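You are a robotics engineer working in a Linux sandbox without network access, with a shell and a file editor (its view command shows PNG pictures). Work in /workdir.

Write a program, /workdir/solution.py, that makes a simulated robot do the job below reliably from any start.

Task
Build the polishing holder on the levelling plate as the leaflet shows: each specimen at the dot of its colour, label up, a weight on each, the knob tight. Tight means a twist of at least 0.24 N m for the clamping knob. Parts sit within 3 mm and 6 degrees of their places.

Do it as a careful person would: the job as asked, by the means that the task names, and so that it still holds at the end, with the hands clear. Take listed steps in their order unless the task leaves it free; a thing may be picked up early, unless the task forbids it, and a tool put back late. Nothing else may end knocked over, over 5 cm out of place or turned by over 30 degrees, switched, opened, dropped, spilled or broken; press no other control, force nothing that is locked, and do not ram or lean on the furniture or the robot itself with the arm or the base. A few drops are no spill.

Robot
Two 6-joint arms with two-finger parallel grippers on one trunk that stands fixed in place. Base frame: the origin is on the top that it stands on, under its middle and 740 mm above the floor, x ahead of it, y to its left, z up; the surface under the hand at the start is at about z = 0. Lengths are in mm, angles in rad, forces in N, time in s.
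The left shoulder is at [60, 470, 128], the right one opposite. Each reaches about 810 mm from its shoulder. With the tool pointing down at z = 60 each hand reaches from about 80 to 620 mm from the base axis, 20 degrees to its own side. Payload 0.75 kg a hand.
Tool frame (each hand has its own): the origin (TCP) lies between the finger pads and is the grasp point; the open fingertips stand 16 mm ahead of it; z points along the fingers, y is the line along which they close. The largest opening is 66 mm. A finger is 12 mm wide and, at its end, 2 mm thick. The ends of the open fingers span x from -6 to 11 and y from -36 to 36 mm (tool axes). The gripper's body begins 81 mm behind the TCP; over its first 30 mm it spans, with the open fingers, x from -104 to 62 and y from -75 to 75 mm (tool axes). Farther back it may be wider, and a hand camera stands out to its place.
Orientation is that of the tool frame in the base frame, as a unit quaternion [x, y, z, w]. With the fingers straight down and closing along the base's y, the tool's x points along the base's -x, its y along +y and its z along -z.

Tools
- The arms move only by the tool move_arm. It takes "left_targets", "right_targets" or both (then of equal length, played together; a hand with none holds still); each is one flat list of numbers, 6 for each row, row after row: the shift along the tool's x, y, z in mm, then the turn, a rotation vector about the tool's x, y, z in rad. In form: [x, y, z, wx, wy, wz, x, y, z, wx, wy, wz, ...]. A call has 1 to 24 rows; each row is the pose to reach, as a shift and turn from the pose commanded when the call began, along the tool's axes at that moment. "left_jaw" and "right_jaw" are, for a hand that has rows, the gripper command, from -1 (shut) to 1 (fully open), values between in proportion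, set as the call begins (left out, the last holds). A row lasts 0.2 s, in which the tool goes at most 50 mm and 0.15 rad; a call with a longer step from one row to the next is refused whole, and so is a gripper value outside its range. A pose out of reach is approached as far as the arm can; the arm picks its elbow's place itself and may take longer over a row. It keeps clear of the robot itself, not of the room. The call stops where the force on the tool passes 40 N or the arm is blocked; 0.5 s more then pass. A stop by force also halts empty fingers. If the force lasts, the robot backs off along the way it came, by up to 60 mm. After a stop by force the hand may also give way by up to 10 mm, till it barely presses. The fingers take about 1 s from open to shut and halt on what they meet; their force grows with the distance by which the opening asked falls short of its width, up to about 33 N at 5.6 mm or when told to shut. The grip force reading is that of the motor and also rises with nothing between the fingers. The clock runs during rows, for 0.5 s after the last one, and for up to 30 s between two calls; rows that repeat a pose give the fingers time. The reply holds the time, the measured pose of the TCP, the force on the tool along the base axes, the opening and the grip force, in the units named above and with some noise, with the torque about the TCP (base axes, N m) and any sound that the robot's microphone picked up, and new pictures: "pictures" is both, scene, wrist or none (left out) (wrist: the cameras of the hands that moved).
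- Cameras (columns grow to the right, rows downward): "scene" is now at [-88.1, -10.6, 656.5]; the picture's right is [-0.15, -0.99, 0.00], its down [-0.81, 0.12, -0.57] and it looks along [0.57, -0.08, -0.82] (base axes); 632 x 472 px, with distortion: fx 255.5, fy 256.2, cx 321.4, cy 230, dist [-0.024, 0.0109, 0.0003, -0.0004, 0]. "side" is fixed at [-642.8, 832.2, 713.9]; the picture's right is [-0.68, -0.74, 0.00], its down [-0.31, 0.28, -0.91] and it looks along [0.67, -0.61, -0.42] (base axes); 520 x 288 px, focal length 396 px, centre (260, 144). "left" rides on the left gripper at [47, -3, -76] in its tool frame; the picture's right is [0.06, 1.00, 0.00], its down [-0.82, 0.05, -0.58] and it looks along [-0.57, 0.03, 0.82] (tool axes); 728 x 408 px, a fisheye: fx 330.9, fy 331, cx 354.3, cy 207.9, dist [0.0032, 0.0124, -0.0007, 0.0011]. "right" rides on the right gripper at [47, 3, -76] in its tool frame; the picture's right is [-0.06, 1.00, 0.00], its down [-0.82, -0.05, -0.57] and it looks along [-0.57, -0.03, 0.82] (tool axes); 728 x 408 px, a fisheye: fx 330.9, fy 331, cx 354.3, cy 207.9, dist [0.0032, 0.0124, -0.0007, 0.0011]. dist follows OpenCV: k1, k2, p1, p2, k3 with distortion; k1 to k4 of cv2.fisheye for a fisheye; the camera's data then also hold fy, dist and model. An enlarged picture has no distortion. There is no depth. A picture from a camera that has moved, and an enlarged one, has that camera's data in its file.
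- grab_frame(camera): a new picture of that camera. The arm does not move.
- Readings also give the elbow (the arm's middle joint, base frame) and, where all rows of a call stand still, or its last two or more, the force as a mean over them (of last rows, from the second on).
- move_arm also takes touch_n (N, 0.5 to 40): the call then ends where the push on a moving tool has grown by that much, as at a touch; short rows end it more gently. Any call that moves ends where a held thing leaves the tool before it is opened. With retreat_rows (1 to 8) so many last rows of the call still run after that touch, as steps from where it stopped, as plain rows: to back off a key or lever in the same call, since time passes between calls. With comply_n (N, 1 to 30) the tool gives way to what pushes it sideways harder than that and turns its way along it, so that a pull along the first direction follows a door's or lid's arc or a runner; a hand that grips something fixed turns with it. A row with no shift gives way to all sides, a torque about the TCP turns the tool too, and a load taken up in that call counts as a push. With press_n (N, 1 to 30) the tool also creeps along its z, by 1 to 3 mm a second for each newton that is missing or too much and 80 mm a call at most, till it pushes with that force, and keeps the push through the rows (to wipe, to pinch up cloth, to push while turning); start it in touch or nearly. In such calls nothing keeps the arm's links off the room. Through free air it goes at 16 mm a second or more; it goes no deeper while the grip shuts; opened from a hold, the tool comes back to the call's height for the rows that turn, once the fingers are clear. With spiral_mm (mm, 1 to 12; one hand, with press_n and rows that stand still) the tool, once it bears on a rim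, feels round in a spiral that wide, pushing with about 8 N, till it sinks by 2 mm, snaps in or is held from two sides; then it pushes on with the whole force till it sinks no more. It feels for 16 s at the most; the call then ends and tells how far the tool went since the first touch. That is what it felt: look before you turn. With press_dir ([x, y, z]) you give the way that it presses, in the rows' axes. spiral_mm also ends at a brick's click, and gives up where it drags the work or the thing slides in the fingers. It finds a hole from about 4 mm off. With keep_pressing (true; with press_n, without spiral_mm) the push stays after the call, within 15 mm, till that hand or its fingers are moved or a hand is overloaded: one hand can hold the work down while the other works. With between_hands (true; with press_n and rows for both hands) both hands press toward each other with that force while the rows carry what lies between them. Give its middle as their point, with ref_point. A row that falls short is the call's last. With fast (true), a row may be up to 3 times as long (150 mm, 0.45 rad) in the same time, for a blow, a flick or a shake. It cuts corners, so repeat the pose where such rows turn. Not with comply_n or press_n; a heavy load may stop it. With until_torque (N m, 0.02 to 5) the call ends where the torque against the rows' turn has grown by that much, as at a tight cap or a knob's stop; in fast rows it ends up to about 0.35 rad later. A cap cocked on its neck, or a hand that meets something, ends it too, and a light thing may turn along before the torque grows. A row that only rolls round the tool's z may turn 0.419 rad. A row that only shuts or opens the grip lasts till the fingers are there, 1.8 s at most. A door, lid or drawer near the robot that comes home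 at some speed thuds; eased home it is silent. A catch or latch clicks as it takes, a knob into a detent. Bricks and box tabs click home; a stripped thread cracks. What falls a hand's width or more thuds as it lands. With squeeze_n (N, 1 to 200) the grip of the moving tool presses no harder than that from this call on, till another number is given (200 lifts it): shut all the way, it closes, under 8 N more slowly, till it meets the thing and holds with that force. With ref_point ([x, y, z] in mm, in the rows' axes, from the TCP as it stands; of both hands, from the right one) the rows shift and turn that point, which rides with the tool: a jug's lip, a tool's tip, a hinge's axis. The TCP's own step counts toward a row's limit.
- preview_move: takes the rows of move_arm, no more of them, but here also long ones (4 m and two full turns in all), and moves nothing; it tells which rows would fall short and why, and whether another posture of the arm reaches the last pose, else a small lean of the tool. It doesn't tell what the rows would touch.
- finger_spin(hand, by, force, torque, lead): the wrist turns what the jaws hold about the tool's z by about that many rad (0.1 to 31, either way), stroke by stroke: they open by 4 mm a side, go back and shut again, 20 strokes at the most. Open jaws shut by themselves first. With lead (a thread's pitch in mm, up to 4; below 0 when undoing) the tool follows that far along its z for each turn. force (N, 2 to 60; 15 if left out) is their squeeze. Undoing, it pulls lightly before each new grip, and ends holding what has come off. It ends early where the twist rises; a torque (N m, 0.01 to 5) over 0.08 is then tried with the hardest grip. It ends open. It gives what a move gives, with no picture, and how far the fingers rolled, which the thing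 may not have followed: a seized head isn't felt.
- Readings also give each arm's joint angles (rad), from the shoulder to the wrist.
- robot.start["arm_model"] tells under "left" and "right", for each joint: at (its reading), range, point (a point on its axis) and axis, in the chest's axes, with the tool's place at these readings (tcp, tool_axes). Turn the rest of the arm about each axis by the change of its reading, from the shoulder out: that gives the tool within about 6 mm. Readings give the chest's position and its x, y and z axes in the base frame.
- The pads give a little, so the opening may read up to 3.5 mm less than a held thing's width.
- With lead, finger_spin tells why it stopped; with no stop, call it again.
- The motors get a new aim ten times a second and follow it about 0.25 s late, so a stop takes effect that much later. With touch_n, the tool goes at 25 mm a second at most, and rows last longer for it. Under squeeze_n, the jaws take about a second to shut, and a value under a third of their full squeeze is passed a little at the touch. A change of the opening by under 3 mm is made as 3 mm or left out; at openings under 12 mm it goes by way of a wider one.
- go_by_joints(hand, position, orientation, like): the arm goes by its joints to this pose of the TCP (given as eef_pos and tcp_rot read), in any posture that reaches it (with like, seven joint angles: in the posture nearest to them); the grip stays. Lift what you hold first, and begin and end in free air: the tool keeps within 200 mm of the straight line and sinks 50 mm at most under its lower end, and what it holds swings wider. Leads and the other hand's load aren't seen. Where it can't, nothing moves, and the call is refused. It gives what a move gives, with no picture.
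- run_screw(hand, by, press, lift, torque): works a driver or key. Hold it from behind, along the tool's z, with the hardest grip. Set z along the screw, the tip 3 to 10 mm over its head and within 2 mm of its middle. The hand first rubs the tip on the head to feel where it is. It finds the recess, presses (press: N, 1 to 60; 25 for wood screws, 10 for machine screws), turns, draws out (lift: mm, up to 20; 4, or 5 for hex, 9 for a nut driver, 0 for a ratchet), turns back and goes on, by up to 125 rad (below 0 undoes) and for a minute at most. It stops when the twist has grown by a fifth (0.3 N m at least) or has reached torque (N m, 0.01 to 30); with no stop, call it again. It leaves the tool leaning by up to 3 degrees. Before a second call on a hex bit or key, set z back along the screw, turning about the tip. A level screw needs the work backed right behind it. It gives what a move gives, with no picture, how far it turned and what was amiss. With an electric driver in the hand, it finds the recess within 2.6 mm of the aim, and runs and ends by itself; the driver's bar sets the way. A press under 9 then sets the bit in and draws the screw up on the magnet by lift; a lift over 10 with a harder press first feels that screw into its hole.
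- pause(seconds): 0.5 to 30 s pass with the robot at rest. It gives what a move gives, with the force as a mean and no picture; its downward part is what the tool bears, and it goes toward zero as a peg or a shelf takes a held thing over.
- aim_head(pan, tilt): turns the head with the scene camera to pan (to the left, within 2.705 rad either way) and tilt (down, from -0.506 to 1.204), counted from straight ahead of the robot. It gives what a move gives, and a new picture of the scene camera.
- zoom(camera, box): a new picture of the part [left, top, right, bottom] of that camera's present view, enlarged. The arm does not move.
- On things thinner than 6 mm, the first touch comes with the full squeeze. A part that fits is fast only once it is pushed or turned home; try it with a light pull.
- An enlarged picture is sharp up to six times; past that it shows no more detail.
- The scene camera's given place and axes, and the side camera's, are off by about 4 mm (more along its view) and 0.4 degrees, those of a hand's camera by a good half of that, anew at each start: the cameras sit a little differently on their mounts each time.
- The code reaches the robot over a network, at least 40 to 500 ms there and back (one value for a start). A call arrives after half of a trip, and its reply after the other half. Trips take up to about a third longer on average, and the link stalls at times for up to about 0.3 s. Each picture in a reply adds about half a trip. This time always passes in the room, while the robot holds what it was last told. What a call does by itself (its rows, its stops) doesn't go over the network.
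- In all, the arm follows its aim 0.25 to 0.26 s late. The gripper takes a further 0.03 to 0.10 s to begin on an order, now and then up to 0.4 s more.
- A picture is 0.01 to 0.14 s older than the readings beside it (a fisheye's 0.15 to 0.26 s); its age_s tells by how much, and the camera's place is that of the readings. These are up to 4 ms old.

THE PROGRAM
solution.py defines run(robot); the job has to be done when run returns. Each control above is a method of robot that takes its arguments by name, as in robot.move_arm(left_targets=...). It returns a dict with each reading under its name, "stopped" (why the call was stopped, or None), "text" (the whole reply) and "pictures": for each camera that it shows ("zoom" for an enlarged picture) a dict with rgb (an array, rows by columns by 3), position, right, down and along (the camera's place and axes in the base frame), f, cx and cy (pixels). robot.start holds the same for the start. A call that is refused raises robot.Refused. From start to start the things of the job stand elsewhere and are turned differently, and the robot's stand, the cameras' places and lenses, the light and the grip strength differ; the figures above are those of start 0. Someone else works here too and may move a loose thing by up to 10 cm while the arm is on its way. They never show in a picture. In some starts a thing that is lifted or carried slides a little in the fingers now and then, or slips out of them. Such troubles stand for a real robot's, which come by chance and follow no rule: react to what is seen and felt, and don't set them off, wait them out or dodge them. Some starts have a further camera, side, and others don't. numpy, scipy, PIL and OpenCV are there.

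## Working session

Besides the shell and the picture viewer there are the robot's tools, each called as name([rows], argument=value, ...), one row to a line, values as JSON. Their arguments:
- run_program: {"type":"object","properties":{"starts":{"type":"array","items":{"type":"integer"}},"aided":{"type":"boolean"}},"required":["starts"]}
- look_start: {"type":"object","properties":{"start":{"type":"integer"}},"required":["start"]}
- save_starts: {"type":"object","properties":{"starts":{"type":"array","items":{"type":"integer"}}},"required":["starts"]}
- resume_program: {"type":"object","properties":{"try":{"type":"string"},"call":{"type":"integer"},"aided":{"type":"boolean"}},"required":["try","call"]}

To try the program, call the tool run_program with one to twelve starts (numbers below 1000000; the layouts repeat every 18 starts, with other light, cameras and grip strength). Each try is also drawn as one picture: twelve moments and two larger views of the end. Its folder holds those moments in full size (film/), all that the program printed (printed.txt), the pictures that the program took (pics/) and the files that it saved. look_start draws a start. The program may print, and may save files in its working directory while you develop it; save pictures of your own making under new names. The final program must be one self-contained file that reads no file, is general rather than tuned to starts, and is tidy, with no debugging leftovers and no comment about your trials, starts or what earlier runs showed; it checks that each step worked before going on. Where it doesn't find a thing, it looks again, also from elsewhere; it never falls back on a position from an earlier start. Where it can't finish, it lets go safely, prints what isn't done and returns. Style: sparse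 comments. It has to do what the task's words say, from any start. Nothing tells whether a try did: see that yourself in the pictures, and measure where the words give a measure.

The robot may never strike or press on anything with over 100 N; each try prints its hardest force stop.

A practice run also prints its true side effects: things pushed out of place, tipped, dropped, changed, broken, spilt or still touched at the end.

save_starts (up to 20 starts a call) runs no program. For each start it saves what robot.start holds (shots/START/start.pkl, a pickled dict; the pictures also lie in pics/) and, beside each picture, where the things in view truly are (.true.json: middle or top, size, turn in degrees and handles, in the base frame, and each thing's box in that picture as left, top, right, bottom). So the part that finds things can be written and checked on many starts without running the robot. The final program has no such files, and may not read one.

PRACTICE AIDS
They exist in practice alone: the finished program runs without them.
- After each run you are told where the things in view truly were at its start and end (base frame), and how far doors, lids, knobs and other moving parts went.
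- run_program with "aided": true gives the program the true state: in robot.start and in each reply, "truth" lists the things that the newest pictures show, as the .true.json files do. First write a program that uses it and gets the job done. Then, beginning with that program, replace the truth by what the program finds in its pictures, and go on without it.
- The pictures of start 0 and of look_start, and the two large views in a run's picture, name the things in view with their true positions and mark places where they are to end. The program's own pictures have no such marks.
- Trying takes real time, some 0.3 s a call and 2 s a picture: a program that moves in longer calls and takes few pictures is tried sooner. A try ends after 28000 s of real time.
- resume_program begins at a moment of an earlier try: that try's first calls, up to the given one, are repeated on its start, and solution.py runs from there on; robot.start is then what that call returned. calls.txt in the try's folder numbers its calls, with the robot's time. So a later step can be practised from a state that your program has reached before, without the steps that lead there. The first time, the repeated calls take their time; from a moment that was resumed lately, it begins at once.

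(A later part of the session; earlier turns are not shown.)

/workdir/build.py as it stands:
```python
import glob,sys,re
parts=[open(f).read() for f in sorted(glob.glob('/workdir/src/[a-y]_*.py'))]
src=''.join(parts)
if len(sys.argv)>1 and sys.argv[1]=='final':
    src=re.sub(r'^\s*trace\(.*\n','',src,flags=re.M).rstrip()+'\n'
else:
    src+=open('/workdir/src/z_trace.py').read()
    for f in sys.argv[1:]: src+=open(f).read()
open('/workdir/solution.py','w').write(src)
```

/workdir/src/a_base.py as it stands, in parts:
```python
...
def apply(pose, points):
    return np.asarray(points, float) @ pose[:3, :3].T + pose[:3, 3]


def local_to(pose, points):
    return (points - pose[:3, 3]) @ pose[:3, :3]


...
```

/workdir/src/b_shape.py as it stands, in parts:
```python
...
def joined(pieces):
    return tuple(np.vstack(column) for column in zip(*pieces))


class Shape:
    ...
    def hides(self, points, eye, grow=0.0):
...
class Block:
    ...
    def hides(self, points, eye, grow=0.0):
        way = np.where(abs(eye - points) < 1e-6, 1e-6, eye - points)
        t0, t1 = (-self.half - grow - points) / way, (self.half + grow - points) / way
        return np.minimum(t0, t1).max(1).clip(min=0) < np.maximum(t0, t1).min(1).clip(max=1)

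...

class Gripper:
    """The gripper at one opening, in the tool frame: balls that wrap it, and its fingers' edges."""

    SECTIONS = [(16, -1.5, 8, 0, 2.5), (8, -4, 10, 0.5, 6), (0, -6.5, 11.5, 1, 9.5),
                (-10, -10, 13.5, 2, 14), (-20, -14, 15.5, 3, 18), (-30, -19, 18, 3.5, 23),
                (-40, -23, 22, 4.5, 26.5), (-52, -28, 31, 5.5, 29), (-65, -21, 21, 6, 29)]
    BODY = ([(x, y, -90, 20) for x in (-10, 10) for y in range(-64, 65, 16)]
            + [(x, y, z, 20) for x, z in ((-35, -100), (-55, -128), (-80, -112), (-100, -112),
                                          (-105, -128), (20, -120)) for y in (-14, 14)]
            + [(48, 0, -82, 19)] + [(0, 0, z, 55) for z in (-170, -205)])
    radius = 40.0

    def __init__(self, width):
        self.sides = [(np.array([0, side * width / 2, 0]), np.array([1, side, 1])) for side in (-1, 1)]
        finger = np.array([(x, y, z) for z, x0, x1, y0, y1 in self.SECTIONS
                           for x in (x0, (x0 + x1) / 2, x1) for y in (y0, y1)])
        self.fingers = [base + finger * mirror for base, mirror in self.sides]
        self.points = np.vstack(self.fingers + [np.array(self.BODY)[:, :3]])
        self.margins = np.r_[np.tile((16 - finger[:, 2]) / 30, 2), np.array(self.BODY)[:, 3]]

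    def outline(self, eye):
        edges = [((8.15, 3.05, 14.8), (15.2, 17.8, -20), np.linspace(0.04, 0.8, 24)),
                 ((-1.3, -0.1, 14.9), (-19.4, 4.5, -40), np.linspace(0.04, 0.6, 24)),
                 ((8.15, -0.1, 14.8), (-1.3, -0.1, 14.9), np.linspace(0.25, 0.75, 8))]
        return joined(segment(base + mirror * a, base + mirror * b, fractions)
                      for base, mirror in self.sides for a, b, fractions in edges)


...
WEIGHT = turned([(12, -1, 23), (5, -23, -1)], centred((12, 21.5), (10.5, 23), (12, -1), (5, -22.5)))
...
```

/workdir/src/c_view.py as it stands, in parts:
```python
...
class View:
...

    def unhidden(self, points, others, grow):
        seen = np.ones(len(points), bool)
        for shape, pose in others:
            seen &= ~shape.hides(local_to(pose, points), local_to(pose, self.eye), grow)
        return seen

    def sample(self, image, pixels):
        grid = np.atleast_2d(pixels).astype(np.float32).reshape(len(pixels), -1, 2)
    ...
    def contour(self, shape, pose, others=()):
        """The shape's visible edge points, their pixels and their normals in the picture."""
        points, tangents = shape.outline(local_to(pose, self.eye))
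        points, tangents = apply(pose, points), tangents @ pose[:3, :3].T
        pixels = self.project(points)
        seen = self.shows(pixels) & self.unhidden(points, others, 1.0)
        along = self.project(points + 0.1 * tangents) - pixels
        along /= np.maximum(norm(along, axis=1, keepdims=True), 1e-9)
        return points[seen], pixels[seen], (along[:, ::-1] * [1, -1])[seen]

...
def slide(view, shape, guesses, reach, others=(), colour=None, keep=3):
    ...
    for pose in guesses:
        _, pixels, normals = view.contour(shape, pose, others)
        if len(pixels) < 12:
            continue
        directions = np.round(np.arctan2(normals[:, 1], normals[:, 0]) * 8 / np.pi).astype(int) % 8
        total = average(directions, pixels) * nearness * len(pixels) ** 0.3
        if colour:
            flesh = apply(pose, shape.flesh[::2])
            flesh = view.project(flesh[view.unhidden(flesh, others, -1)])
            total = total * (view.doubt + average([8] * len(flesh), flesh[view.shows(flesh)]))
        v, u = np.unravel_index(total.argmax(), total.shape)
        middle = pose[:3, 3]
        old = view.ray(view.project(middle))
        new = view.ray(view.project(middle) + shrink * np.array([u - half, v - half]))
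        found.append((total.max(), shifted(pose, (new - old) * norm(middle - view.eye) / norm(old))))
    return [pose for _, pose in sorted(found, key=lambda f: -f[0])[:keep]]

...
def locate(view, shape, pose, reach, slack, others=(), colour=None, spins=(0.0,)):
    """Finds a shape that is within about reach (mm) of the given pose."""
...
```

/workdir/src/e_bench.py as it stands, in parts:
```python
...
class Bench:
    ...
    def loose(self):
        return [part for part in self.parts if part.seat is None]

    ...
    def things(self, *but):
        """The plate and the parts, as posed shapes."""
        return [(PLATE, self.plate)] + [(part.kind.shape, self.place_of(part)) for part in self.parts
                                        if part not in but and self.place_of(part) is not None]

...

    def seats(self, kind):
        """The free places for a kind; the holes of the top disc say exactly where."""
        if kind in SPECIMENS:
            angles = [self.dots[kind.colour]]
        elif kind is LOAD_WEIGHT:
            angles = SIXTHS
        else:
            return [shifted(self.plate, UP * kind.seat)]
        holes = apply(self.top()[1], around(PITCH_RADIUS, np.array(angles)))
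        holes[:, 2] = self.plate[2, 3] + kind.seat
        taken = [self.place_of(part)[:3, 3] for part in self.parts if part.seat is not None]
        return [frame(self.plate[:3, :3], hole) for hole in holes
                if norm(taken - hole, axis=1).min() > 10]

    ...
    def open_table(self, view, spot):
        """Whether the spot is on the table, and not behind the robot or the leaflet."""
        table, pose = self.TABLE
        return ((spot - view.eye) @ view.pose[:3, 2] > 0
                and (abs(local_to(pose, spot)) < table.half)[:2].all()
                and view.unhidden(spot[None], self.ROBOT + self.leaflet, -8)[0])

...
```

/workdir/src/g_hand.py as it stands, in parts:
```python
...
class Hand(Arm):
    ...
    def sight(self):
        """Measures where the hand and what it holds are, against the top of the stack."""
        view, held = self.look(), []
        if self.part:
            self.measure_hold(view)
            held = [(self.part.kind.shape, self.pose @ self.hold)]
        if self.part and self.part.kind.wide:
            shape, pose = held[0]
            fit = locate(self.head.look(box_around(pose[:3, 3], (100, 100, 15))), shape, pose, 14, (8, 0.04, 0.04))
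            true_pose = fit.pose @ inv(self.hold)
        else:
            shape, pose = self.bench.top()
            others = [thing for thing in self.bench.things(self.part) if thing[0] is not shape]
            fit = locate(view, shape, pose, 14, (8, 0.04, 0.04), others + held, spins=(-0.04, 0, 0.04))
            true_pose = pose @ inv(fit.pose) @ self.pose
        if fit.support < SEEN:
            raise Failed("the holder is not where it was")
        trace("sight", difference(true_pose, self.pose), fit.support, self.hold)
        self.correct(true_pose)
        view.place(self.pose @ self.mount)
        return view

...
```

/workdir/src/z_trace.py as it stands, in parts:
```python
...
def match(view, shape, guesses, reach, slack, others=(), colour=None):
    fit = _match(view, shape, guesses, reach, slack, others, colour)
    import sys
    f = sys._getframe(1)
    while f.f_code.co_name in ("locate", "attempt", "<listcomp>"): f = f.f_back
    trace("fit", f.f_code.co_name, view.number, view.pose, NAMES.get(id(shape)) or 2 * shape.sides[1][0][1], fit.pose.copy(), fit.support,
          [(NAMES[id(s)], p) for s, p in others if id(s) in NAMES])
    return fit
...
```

View /workdir/v/a.png

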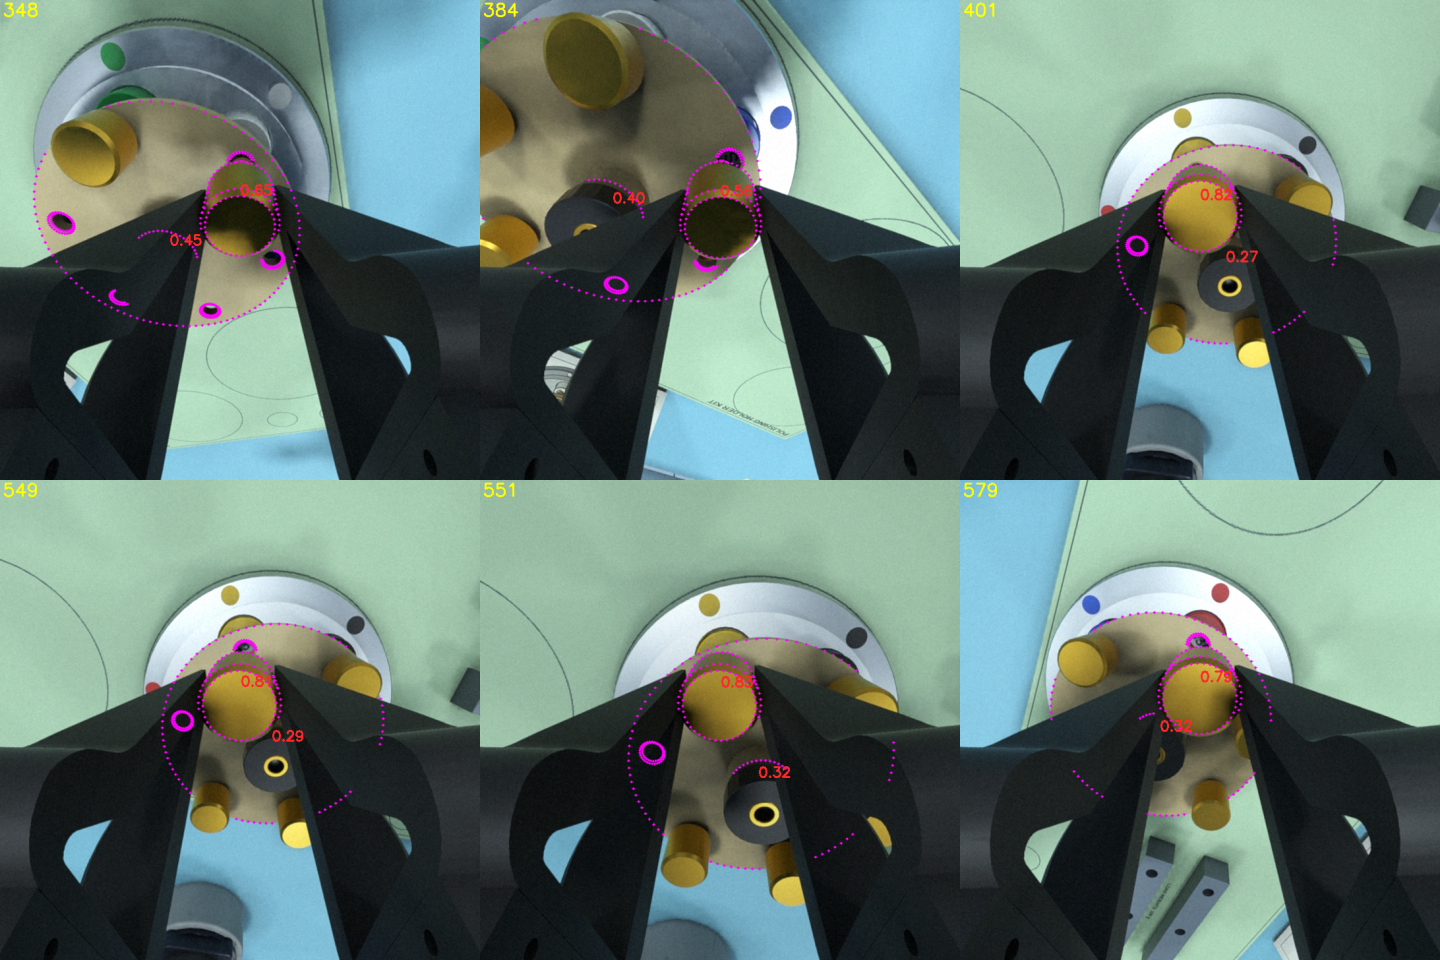

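```bash
cd /workdir && python3 - <<'EOF'
def sub(f, a, b, n=1):
    s=open(f).read(); assert s.count(a)==n, (f, a, s.count(a)); open(f,'w').write(s.replace(a,b))
sub('src/b_shape.py','''class Gripper:''','''def unhidden(points, eye, others, grow):
    seen = np.ones(len(points), bool)
    for shape, pose in others:
        seen &= ~shape.hides(local_to(pose, points), local_to(pose, eye), grow)
    return seen


class Group:
    """Posed shapes that move as one, in the frame of the first."""

    def __init__(self, members):
        self.radius = members[0][0].radius
        self.members = [(shape, inv(members[0][1]) @ pose) for shape, pose in members]

    def outline(self, eye):
        pieces = []
        for k, (shape, pose) in enumerate(self.members):
            points, tangents = shape.outline(local_to(pose, eye))
            points, tangents = apply(pose, points), tangents @ pose[:3, :3].T
            seen = unhidden(points, eye, self.members[:k] + self.members[k + 1:], 0.5)
            pieces.append((points[seen], tangents[seen]))
        return joined(pieces)


class Gripper:''')
sub('src/c_view.py','''    def unhidden(self, points, others, grow):
        seen = np.ones(len(points), bool)
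        for shape, pose in others:
            seen &= ~shape.hides(local_to(pose, points), local_to(pose, self.eye), grow)
        return seen

''','')
sub('src/c_view.py','self.unhidden(points, others, 1.0)','unhidden(points, self.eye, others, 1.0)')
sub('src/c_view.py','view.unhidden(flesh, others, -1)','unhidden(flesh, view.eye, others, -1)',2)
sub('src/e_bench.py','view.unhidden(spot[None], self.ROBOT','unhidden(spot[None], view.eye, self.ROBOT')
sub('src/g_hand.py','''            shape, pose = self.bench.top()
            others = [thing for thing in self.bench.things(self.part) if thing[0] is not shape]
            fit = locate(view, shape, pose, 14, (8, 0.04, 0.04), others + held, spins=(-0.04, 0, 0.04))
''','''            marks, others = self.bench.landmarks()
            pose = marks[0][1]
            fit = locate(view, Group(marks), pose, 14, (8, 0.04, 0.04), others + held, spins=(-0.04, 0, 0.04))
''')
sub('src/e_bench.py','''    def seats(self, kind):''','''    def landmarks(self):
        """The top disc with the weights in it, and what else on the holder may hide them."""
        top = self.top()
        built = self.things(*self.loose())
        return ([top] + [thing for thing in built if thing[0] is WEIGHT],
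                [thing for thing in built if thing[0] not in (top[0], WEIGHT)])

    def seats(self, kind):''')
sub('src/z_trace.py','NAMES.get(id(shape)) or 2','NAMES.get(id(shape.members[0][0] if isinstance(shape, Group) else shape)) or 2')
EOF
python3 build.py && python3 -c "import solution"
```

```text
(no output)
```

run_program(starts=[1,2,3,5,7,8])

```text
start 1: the program ran to its end; ended at 846 s after 547 calls; force stops 0; side effects: none; picture: runs/020_start1/film.png
truly, at the start (base frame, mm): specimen disc middle [253.0, 95.0, 20.0], turned -90.0 degrees; guide disc middle [447.0, 237.0, 19.0], turned 128.0 degrees; spacer ring middle [209.0, 257.0, 14.0], turned 81.0 degrees; green specimen middle [258.0, -340.0, 20.0], turned -90.0 degrees; load weight middle [320.0, -270.0, 32.0], turned -90.0 degrees; black specimen middle [100.0, -234.0, 12.0], turned -4.0 degrees; load weight middle [320.0, -340.0, 32.0], turned -90.0 degrees; yellow specimen middle [242.0, -469.0, 20.0], turned -132.0 degrees; load weight middle [320.0, -410.0, 32.0], turned -90.0 degrees; red specimen middle [258.0, -410.0, 20.0], turned -90.0 degrees; load weight middle [397.0, -162.0, 31.0], turned 177.0 degrees; blue specimen middle [152.0, -355.0, 16.0], turned 152.0 degrees; load weight middle [418.0, -337.0, 31.0], turned -19.0 degrees; white specimen middle [258.0, -270.0, 20.0], turned -90.0 degrees; load weight middle [380.0, -410.0, 32.0], turned -90.0 degrees; clamping knob middle [294.0, 237.0, 17.0], turned -139.0 degrees
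truly, at the end (base frame, mm): specimen disc middle [270.0, -111.0, 32.0], turned -90.0 degrees; guide disc middle [270.0, -111.0, 67.0], turned 150.0 degrees; spacer ring middle [270.0, -110.0, 50.0], turned -87.0 degrees; green specimen middle [269.0, -166.0, 32.0], turned -63.0 degrees; load weight middle [221.0, -83.0, 67.0], turned -100.0 degrees; black specimen middle [318.0, -139.0, 32.0], turned 26.0 degrees; load weight middle [319.0, -83.0, 67.0], turned 26.0 degrees; yellow specimen middle [319.0, -83.0, 32.0], turned 18.0 degrees; load weight middle [269.0, -55.0, 67.0], turned -139.0 degrees; red specimen middle [271.0, -55.0, 32.0], turned -174.0 degrees; load weight middle [222.0, -139.0, 67.0], turned -164.0 degrees; blue specimen middle [221.0, -83.0, 32.0], turned 96.0 degrees; load weight middle [270.0, -167.0, 67.0], turned 43.0 degrees; white specimen middle [221.0, -139.0, 32.0], turned -58.0 degrees; load weight middle [318.0, -139.0, 67.0], turned -30.0 degrees; clamping knob middle [270.0, -110.0, 87.0], turned 165.0 degrees
Trouble: no way to take the clamping knob
Trouble: no way to take the clamping knob
The holder is built.

start 2: the program ran to its end; ended at 919 s after 474 calls; force stops 0; side effects: none; picture: runs/020_start2/film.png
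truly, at the start (base frame, mm): specimen disc middle [210.0, 189.0, 20.0], turned -92.0 degrees; guide disc middle [435.0, 311.0, 19.0], turned -120.0 degrees; spacer ring middle [213.0, 349.0, 14.0], turned 31.0 degrees; green specimen middle [225.0, -238.0, 20.0], turned -168.0 degrees; load weight middle [320.0, -170.0, 32.0], turned -90.0 degrees; black specimen middle [118.0, -156.0, 12.0], turned 150.0 degrees; load weight middle [320.0, -240.0, 32.0], turned -90.0 degrees; yellow specimen middle [205.0, -383.0, 20.0], turned 104.0 degrees; load weight middle [320.0, -310.0, 32.0], turned -90.0 degrees; red specimen middle [295.0, -377.0, 20.0], turned -88.0 degrees; load weight middle [380.0, -170.0, 32.0], turned -90.0 degrees; blue specimen middle [88.0, -244.0, 12.0], turned 32.0 degrees; load weight middle [462.0, -264.0, 31.0], turned -57.0 degrees; white specimen middle [274.0, -161.0, 20.0], turned 75.0 degrees; load weight middle [360.0, -386.0, 31.0], turned -114.0 degrees; clamping knob middle [274.0, 380.0, 14.0], turned 136.0 degrees
truly, at the end (base frame, mm): specimen disc middle [270.0, -10.0, 32.0], turned -150.0 degrees; guide disc middle [270.0, -10.0, 67.0], turned -150.0 degrees; spacer ring middle [270.0, -10.0, 50.0], turned -5.0 degrees; green specimen middle [270.0, -66.0, 32.0], turned -165.0 degrees; load weight middle [271.0, 46.0, 67.0], turned 139.0 degrees; black specimen middle [318.0, -38.0, 32.0], turned 170.0 degrees; load weight middle [222.0, 18.0, 67.0], turned -78.0 degrees; yellow specimen middle [319.0, 18.0, 32.0], turned -126.0 degrees; load weight middle [221.0, -38.0, 67.0], turned -50.0 degrees; red specimen middle [270.0, 46.0, 32.0], turned 162.0 degrees; load weight middle [318.0, 18.0, 67.0], turned 68.0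 degrees; blue specimen middle [221.0, 18.0, 32.0], turned -27.0 degrees; load weight middle [319.0, -38.0, 67.0], turned -56.0 degrees; white specimen middle [221.0, -38.0, 32.0], turned 133.0 degrees; load weight middle [270.0, -66.0, 67.0], turned -94.0 degrees; clamping knob middle [270.0, -10.0, 87.0], turned -26.0 degrees
Trouble: the specimen disc has moved
The holder is built.

start 3: the program ran to its end; ended at 1271 s after 869 calls; force stops 0; side effects: none; picture: runs/020_start3/film.png
truly, at the start (base frame, mm): specimen disc middle [213.0, 145.0, 20.0], turned 167.0 degrees; guide disc middle [494.0, 270.0, 18.0], turned 147.0 degrees; spacer ring middle [230.0, 295.0, 14.0], turned 163.0 degrees; green specimen middle [263.0, -282.0, 20.0], turned 92.0 degrees; load weight middle [320.0, -220.0, 32.0], turned -90.0 degrees; black specimen middle [177.0, -190.0, 20.0], turned -58.0 degrees; load weight middle [320.0, -290.0, 32.0], turned -90.0 degrees; yellow specimen middle [209.0, -340.0, 20.0], turned -17.0 degrees; load weight middle [311.0, -431.0, 31.0], turned 16.0 degrees; red specimen middle [261.0, -404.0, 20.0], turned -143.0 degrees; load weight middle [460.0, -247.0, 31.0], turned 159.0 degrees; blue specimen middle [189.0, -271.0, 20.0], turned 12.0 degrees; load weight middle [380.0, -290.0, 32.0], turned -90.0 degrees; white specimen middle [258.0, -220.0, 20.0], turned -90.0 degrees; load weight middle [460.0, -355.0, 31.0], turned -127.0 degrees; clamping knob middle [339.0, 181.0, 17.0], turned -78.0 degrees
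truly, at the end (base frame, mm): specimen disc middle [270.0, -60.0, 32.0], turned 150.0 degrees; guide disc middle [270.0, -59.0, 67.0], turned 90.0 degrees; spacer ring middle [270.0, -59.0, 50.0], turned 122.0 degrees; green specimen middle [270.0, -116.0, 32.0], turned 112.0 degrees; load weight middle [222.0, -32.0, 67.0], turned -102.0 degrees; black specimen middle [318.0, -88.0, 32.0], turned -19.0 degrees; load weight middle [318.0, -88.0, 67.0], turned -68.0 degrees; yellow specimen middle [319.0, -31.0, 32.0], turned 91.0 degrees; load weight middle [311.0, -431.0, 31.0], turned 16.0 degrees; red specimen middle [270.0, -3.0, 32.0], turned 126.0 degrees; load weight middle [269.0, -116.0, 67.0], turned -157.0 degrees; blue specimen middle [221.0, -32.0, 32.0], turned -29.0 degrees; load weight middle [319.0, -32.0, 67.0], turned 9.0 degrees; white specimen middle [222.0, -87.0, 32.0], turned -54.0 degrees; load weight middle [220.0, -87.0, 67.0], turned -67.0 degrees; clamping knob middle [270.0, -60.0, 87.0], turned -68.0 degrees
Trouble: the clamping knob does not sit right
Trouble: the load weight does not sit right
Trouble: the right arm stopped: stopped in row 7 (right hand): the held thing left the tool; the commanded pose is now the measured one
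Trouble: the load weight is not where it was
Trouble: the load weight is not where it was
Trouble: the load weight is not where it was
Trouble: the load weight is not where it was
Trouble: the load weight has moved
Trouble: the load weight is not where it was
Trouble: the load weight is not where it was
Trouble: the load weight is not where it was
Trouble: the load weight is not where it was
Trouble: the load weight is not where it was
Trouble: the load weight is not where it was
Trouble: the load weight is not where it was
Trouble: the load weight is not where it was
Not done: load weight not in place, load weight not in place

start 5: the program ran to its end; ended at 808 s after 435 calls; force stops 0; side effects: none; picture: runs/020_start5/film.png
truly, at the start (base frame, mm): specimen disc middle [210.0, 197.0, 20.0], turned 103.0 degrees; guide disc middle [402.0, 327.0, 19.0], turned 109.0 degrees; spacer ring middle [191.0, 361.0, 14.0], turned 153.0 degrees; green specimen middle [254.0, -259.0, 20.0], turned -19.0 degrees; load weight middle [320.0, -170.0, 32.0], turned -90.0 degrees; black specimen middle [170.0, -170.0, 20.0], turned 57.0 degrees; load weight middle [320.0, -240.0, 32.0], turned -90.0 degrees; yellow specimen middle [176.0, -386.0, 20.0], turned 15.0 degrees; load weight middle [330.0, -358.0, 31.0], turned -141.0 degrees; red specimen middle [225.0, -342.0, 20.0], turned -88.0 degrees; load weight middle [408.0, -192.0, 31.0], turned 63.0 degrees; blue specimen middle [154.0, -261.0, 17.0], turned 54.0 degrees; load weight middle [442.0, -287.0, 31.0], turned -31.0 degrees; white specimen middle [258.0, -170.0, 20.0], turned -90.0 degrees; load weight middle [399.0, -370.0, 31.0], turned -80.0 degrees; clamping knob middle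 [277.0, 376.0, 15.0], turned 58.0 degrees
truly, at the end (base frame, mm): specimen disc middle [270.0, -9.0, 32.0], turned 90.0 degrees; guide disc middle [270.0, -9.0, 67.0], turned 90.0 degrees; spacer ring middle [270.0, -10.0, 50.0], turned 130.0 degrees; green specimen middle [270.0, -65.0, 32.0], turned 4.0 degrees; load weight middle [270.0, 47.0, 67.0], turned 148.0 degrees; black specimen middle [319.0, -36.0, 32.0], turned 100.0 degrees; load weight middle [319.0, 20.0, 67.0], turned 68.0 degrees; yellow specimen middle [318.0, 19.0, 32.0], turned 165.0 degrees; load weight middle [318.0, -37.0, 67.0], turned -87.0 degrees; red specimen middle [269.0, 47.0, 32.0], turned -180.0 degrees; load weight middle [221.0, 19.0, 67.0], turned 64.0 degrees; blue specimen middle [221.0, 19.0, 32.0], turned 37.0 degrees; load weight middle [270.0, -65.0, 67.0], turned 4.0 degrees; white specimen middle [221.0, -38.0, 32.0], turned -64.0 degrees; load weight middle [222.0, -37.0, 67.0], turned -26.0 degrees; clamping knob middle [270.0, -9.0, 87.0], turned -95.0 degrees
The holder is built.

start 7: the program ran to its end; ended at 869 s after 458 calls; force stops 0; side effects: none; picture: runs/020_start7/film.png
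truly, at the start (base frame, mm): specimen disc middle [212.0, 253.0, 20.0], turned 180.0 degrees; guide disc middle [471.0, 367.0, 19.0], turned 71.0 degrees; spacer ring middle [236.0, 427.0, 12.0], turned -98.0 degrees; green specimen middle [258.0, -190.0, 20.0], turned -90.0 degrees; load weight middle [320.0, -120.0, 32.0], turned -90.0 degrees; black specimen middle [188.0, -168.0, 20.0], turned 162.0 degrees; load weight middle [320.0, -190.0, 32.0], turned -90.0 degrees; yellow specimen middle [154.0, -305.0, 17.0], turned -52.0 degrees; load weight middle [331.0, -336.0, 31.0], turned -138.0 degrees; red specimen middle [216.0, -350.0, 17.0], turned -60.0 degrees; load weight middle [359.0, -86.0, 31.0], turned 92.0 degrees; blue specimen middle [46.0, -169.0, 12.0], turned -76.0 degrees; load weight middle [432.0, -228.0, 31.0], turned -9.0 degrees; white specimen middle [258.0, -120.0, 20.0], turned -90.0 degrees; load weight middle [427.0, -306.0, 31.0], turned 25.0 degrees; clamping knob middle [285.0, 375.0, 17.0], turned -90.0 degrees
truly, at the end (base frame, mm): specimen disc middle [270.0, 40.0, 32.0], turned 150.0 degrees; guide disc middle [270.0, 40.0, 67.0], turned 30.0 degrees; spacer ring middle [270.0, 40.0, 50.0], turned -86.0 degrees; green specimen middle [271.0, -16.0, 32.0], turned -94.0 degrees; load weight middle [271.0, 96.0, 67.0], turned 68.0 degrees; black specimen middle [319.0, 12.0, 32.0], turned -164.0 degrees; load weight middle [222.0, 69.0, 67.0], turned -90.0 degrees; yellow specimen middle [319.0, 68.0, 32.0], turned 143.0 degrees; load weight middle [222.0, 13.0, 67.0], turned -80.0 degrees; red specimen middle [270.0, 96.0, 32.0], turned 120.0 degrees; load weight middle [319.0, 68.0, 67.0], turned -43.0 degrees;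 blue specimen middle [222.0, 69.0, 32.0], turned -59.0 degrees; load weight middle [319.0, 11.0, 67.0], turned 32.0 degrees; white specimen middle [222.0, 13.0, 32.0], turned -71.0 degrees; load weight middle [270.0, -16.0, 67.0], turned 68.0 degrees; clamping knob middle [270.0, 40.0, 87.0], turned -104.0 degrees
Trouble: the blue specimen has moved
The holder is built.

start 8: the program ran to its end; ended at 844 s after 543 calls; force stops 0; side effects: none; picture: runs/020_start8/film.png
truly, at the start (base frame, mm): specimen disc middle [253.0, 245.0, 20.0], turned -90.0 degrees; guide disc middle [403.0, 338.0, 19.0], turned -90.0 degrees; spacer ring middle [109.0, 287.0, 6.0], turned -122.0 degrees; green specimen middle [258.0, -190.0, 20.0], turned -90.0 degrees; load weight middle [320.0, -120.0, 32.0], turned -90.0 degrees; black specimen middle [144.0, -161.0, 12.0], turned -85.0 degrees; load weight middle [320.0, -190.0, 32.0], turned -90.0 degrees; yellow specimen middle [45.0, -247.0, 12.0], turned -47.0 degrees; load weight middle [320.0, -260.0, 32.0], turned -90.0 degrees; red specimen middle [287.0, -311.0, 20.0], turned -66.0 degrees; load weight middle [434.0, -121.0, 31.0], turned -135.0 degrees; blue specimen middle [203.0, -235.0, 20.0], turned -141.0 degrees; load weight middle [400.0, -209.0, 32.0], turned -72.0 degrees; white specimen middle [258.0, -120.0, 20.0], turned -90.0 degrees; load weight middle [400.0, -351.0, 23.0], turned 176.0 degrees; clamping knob middle [285.0, 375.0, 17.0], turned -90.0 degrees
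truly, at the end (base frame, mm): specimen disc middle [270.0, 40.0, 32.0], turned -91.0 degrees; guide disc middle [354.0, 125.0, 39.0], turned -129.0 degrees; spacer ring middle [271.0, 40.0, 50.0], turned -111.0 degrees; green specimen middle [270.0, -16.0, 32.0], turned -70.0 degrees; load weight middle [320.0, -120.0, 32.0], turned -90.0 degrees; black specimen middle [318.0, 11.0, 32.0], turned -61.0 degrees; load weight middle [320.0, -190.0, 32.0], turned -90.0 degrees; yellow specimen middle [320.0, 67.0, 32.0], turned 63.0 degrees; load weight middle [320.0, -260.0, 32.0], turned -90.0 degrees; red specimen middle [271.0, 95.0, 32.0], turned 149.0 degrees; load weight middle [434.0, -121.0, 31.0], turned -135.0 degrees; blue specimen middle [222.0, 69.0, 32.0], turned -137.0 degrees; load weight middle [400.0, -209.0, 32.0], turned -72.0 degrees; white specimen middle [222.0, 13.0, 32.0], turned -63.0 degrees; load weight middle [400.0, -351.0, 23.0], turned 176.0 degrees; clamping knob middle [285.0, 375.0, 17.0], turned -90.0 degrees
Trouble: the left arm stopped: stopped in row 12 (left hand): the held thing left the tool; the commanded pose is now the measured one
Trouble: the fingers missed the yellow specimen
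Trouble: the yellow specimen is not where it was
Trouble: the yellow specimen is not where it was
Trouble: the yellow specimen is not where it was
Trouble: the yellow specimen is not where it was
Trouble: no way to take the yellow specimen
Trouble: the yellow specimen is not where it was
Not done: yellow specimen not in place, guide disc not in place, clamping knob not in place, load weight not in place, load weight not in place, load weight not in place, load weight not in place, load weight not in place, load weight not in place, knob not tight
```

```bash
cd /workdir && export OMP_NUM_THREADS=1 && N=$(python3 rep.py 020_start8 trouble | head -1 | cut -d' ' -f1); python3 rep.py 020_start8 $((N-12)) $((N+70)) plan take sight lined lower check trouble plate survey @find @measure_hold @take travel | cut -c1-330
```

```text
194 lower 5 [ 0.3 -0.3  5.6]
195 lower -2 [ 0.3 -0.4  0.1]
198 sight [-0.2 -0.1 -0.3][-0.1 0.2 0. ] s0.54 hold [ 4.2  0.  14.2] ax [ 0.01 -0.01 -1.  ]
198 CHECK spacer ring [ 0.8 -0.3 -0.7  0.7 -0.8  0.4] s0.56
198 PLAN guide disc left lean 0 cost 0.2/0.0 final True
198 travel left room 4 h130
200 PLAN guide disc left lean 0 cost 0.2/0.0 final True
202 fit take #202 GUIDE [402.5 346.6  19. ] t0.2 s0.80
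203 take [-0.3 -0.6 -0.3]
205 travel left room 4 h160
206 TROUBLE Failed('the left arm stopped: stopped in row 12 (left hand): the held thing left the tool; the commanded pose is now the measured one')
208 travel left room 58 h0
211 plate [array([0.02, 0.11, 0.  ]), np.float64(0.001954188310413052)]
212 CHECK green specimen [-0.2 -0.2 -0.7  0.6 -0.5  0.5] s0.67
212 CHECK black specimen [-0.4 -0.9 -0.6  1.2 -0.3  0.6] s0.60
212 CHECK yellow specimen [-7.1 -2.9 -3.5  8.4  1.4  0.4] s0.18
212 CHECK red specimen [ 0.8  0.7 -0.1  0.9 -0.6  1. ] s0.49
212 CHECK blue specimen [ 0.8  1.2 -0.7  1.1 -1.1  0.8] s0.57
212 CHECK white specimen [-0.8  1.9 -0.8  2.1 -0.4  2.2] s0.58
212 CHECK spacer ring [ 1.1  0.  -0.7  0.5 -1.2  0.5] s0.57
212 travel left room 45 h0
214 sight [-0.6 -0.1 -1.2][ 0.1 -0.1 0.1] s0.52 hold [ 3.3  0.6 16.3] ax [ 0.01 -0.   -1.  ]
214 CHECK yellow specimen [ 4.6 -4.3 -7.4  0.8 -9.6  0.8] s0.36
214 travel left room 46 h0
216 CHECK guide disc [ -0.1  -3.2 -15.    9.1 -12.3   1.6] s0.06
230 survey yel[314, 71, 32] guiNone cla[287, 380, 0] loa[442, -114, 1] loa[329, -255, 0] loa[410, -345, 1] loa[328, -184, 0] loa[409, -203, 1] loa[328, -114, 0]
230 PLAN yellow specimen left lean 12 cost 0.8/0.7 final True
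230 travel left room 4 h0
232 PLAN yellow specimen left lean 12 cost 0.6/0.4 final True
234 fit take #234 SPECIMEN [311.9  71.5  52.2] t31.5 s0.33
239 take [-0.9 -2.9 -4.7]
240 TROUBLE Failed('the fingers missed the yellow specimen')
242 travel left room 20 h0
245 plate [array([0.04, 0.08, 0.  ]), np.float64(0.0017835799770442584)]
246 CHECK green specimen [-0.1 -0.2 -0.9  0.6 -0.7  0.4] s0.65
246 CHECK black specimen [-0.3 -1.1 -0.7  1.3 -0.4  0.6] s0.61
246 CHECK red specimen [ 0.9 -0.7 -0.2  1.1 -0.5  0.3] s0.61
246 CHECK blue specimen [ 0.9  1.2 -0.7  1.1 -1.2  1. ] s0.58
246 CHECK white specimen [-0.7  1.7 -1.   2.  -0.6  2.2] s0.55
246 CHECK spacer ring [ 1.2 -0.1 -0.8  0.6 -1.3  0.5] s0.59
247 CHECK yellow specimen [-6.4 -3.7 -3.4  8.1  1.1  0.9] s0.21
261 survey yelNone guiNone cla[287, 380, 0] loa[442, -114, 1] loa[329, -255, 0] loa[410, -345, 1] loa[328, -184, 0] loa[410, -203, 1] loa[328, -115, 0]
275 survey yel[305, 67, 146] guiNone cla[287, 380, 0] loa[442, -114, 1] loa[329, -255, 0] loa[410, -345, 1] loa[328, -184, 0] loa[410, -203, 1] loa[328, -115, 0]
275 PLAN yellow specimen left lean -128 cost 11.3/2.0 final False
275 travel left room 18 h0
```

View /workdir/runs/020_start8/film.png

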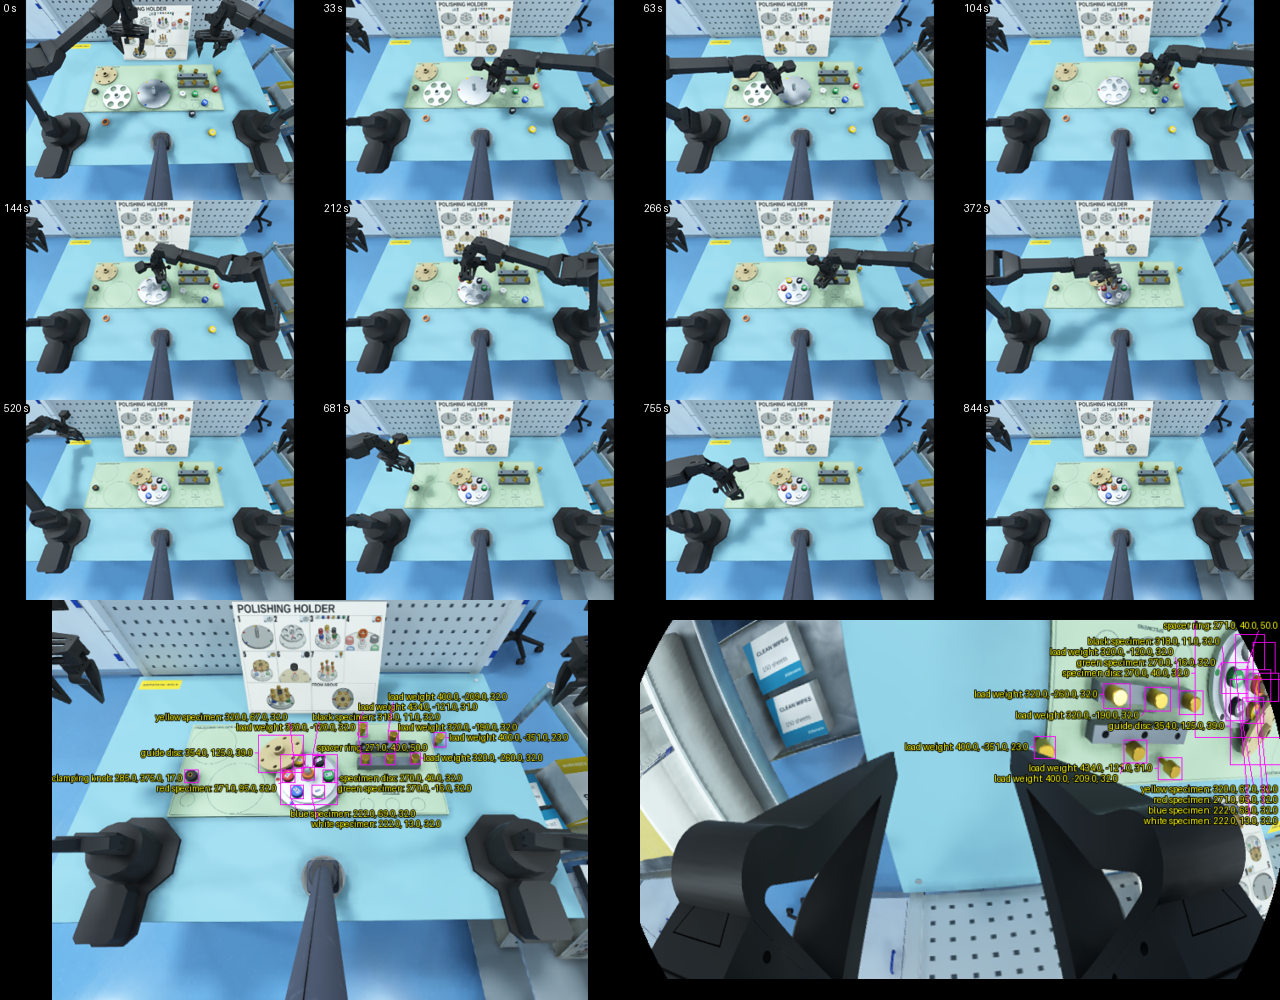

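```bash
cd /workdir && export OMP_NUM_THREADS=1 && python3 rep.py 020_start3 230 520 plan take lined lower check trouble survey @find @take knob| grep -v "CHECK.*s0\.[5-9]" | cut -c1-210 | head -70
```

```text
232 lower -2 [ 1.4 -1.   1.6]
234 PLAN clamping knob right lean 0 cost 0.2/0.1 final True
237 PLAN clamping knob right lean 0 cost 0.1/0.0 final True
239 fit take #239 KNOB [131.8  48.1   8.5] t1.1 s0.76
241 take [-0.5 -0.  -0.3]
249 lined [-0.2 -0.1  9.6] 0.3
250 lower -2 [1.3 2.8 5.4]
253 lined [-0.2  0.2 11.7] 0.4
254 lower -2 [2.  3.3 5. ]
261 lined [-0.1 -0.2 10.7] 0.1
262 lower -2 [1.4 2.  5.3]
268 lined [ 0.  -0.3  9.6] 0.1
269 lower -2 [2.  2.2 4.5]
273 lined [ 0.1  0.2 10.5] 0.3
274 lower -2 [1.  2.2 3.4]
278 CHECK clamping knob [ 0.6 -0.1 -7.4  0.7 -7.4  0.8] s0.27
280 CHECK clamping knob [-6.1  1.7 -3.1  7.   0.9  0.2] s0.12
280 TROUBLE Failed('the clamping knob does not sit right')
283 CHECK clamping knob [-6.   1.6 -3.   6.9  1.   0.2] s0.13
289 survey cla[289, 170, 91] loa[462, -253, 1] loa[461, -361, 1] loa[322, -296, 0] loa[382, -296, 0] loa[322, -227, 0] loa[312, -436, 1]
289 PLAN clamping knob right lean 36 cost 9.5/3.7 final False
291 PLAN clamping knob left lean 36 cost 11.2/5.3 final False
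294 PLAN clamping knob left lean 44 cost 12.0/2.9 final False
296 fit take #296 KNOB [296.  176.1  24.2] t89.4 s0.77
297 take [0.5 1.1 0. ]
304 lower -2 [ 1.7 -1.5  2. ]
306 PLAN clamping knob right lean 0 cost 0.2/0.1 final True
310 PLAN clamping knob right lean 0 cost 0.1/0.0 final True
312 PLAN clamping knob right lean 0 cost 0.1/0.0 final True
314 fit take #314 KNOB [133.9  47.1   8.5] t0.8 s0.68
315 take [-0.7 -1.   0.3]
324 lined [ 0.1  0.  10.4] 0.1
325 lower -2 [ 0.2 -0.8  0.8]
332 knob [ 0.5 -0.2  8. ] s0.83 tw 0.01
339 knob [ 0.7 -0.3  6.7] s0.76 tw -0.03
346 knob [ 0.7 -0.3  5.8] s0.77 tw -0.04
354 knob [ 0.7 -0.3  4.7] s0.78 tw -0.00
361 knob [ 0.7 -0.3  3.6] s0.80 tw 0.03
367 knob [ 0.7 -0.3  2.5] s0.78 tw -0.06
374 knob [ 0.7 -0.3  1.6] s0.75 tw 0.02
383 knob [-0.1  0.1  0.7] s0.74 tw -0.01
384 PLAN load weight right lean 0 cost 0.1/0.1 final True
386 fit find #386 WEIGHT [ 464.1 -365.3   30.9] t0.7 s0.55
386 fit find #386 WEIGHT [ 386.5 -294.8   40.3] t0.4 s0.13
386 PLAN load weight right lean 0 cost 0.0/0.0 final True
388 fit take #388 WEIGHT [ 464.  -255.3   31.5] t1.7 s0.85
391 take [-0.   0.1  0.4]
404 lined [ 0.2 -0.8 26.1] 0.2
405 lower 10 [ 0.4 -0.1  9.9]
406 lower -2 [ 0.6 -0.1 -1.1]
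409 PLAN load weight right lean 0 cost 0.0/0.0 final True
411 fit find #411 WEIGHT [ 381.4 -296.4   30.2] t0.4 s0.66
411 PLAN load weight right lean 0 cost 0.0/0.0 final True
413 fit take #413 WEIGHT [ 463.5 -363.3   31.2] t1.1 s0.77
416 take [-0.7 -0.6 -0.5]
429 lined [ 0.   0.9 25.3] 0.3
430 lower 9 [ 0.2  3.8 17.5]
434 lined [ 0.2  0.2 26. ] 0.3
435 lower 10 [ 0.7  3.5 17.7]
436 lower -2 [ 2.5 11.2 14.3]
445 lined [ 0.  -1.  24.4] 0.6
446 lower 8 [0.1 0.3 8.2]
447 lower -2 [ 0.2  0.9 -0.1]
452 TROUBLE Failed('the load weight does not sit right')
456 CHECK load weight [-1.4  1.1 -0.6  1.8  0.4  0.3] s0.02
456 CHECK load weight [-8.6  0.  -4.4  9.6  0.9  0.5] s0.02
456 CHECK load weight [-9.9  6.6 -4.9 12.8  0.7  0.2] s0.02
456 CHECK load weight [ 3.4  0.3  1.9  3.9 -0.4  0.5] s0.01
462 survey loa[322, -296, 0] loa[382, -296, 0] loa[322, -227, 0] loa[312, -436, 1] loa[215, -95, 23]
462 PLAN load weight right lean 0 cost 0.0/0.0 final True
```

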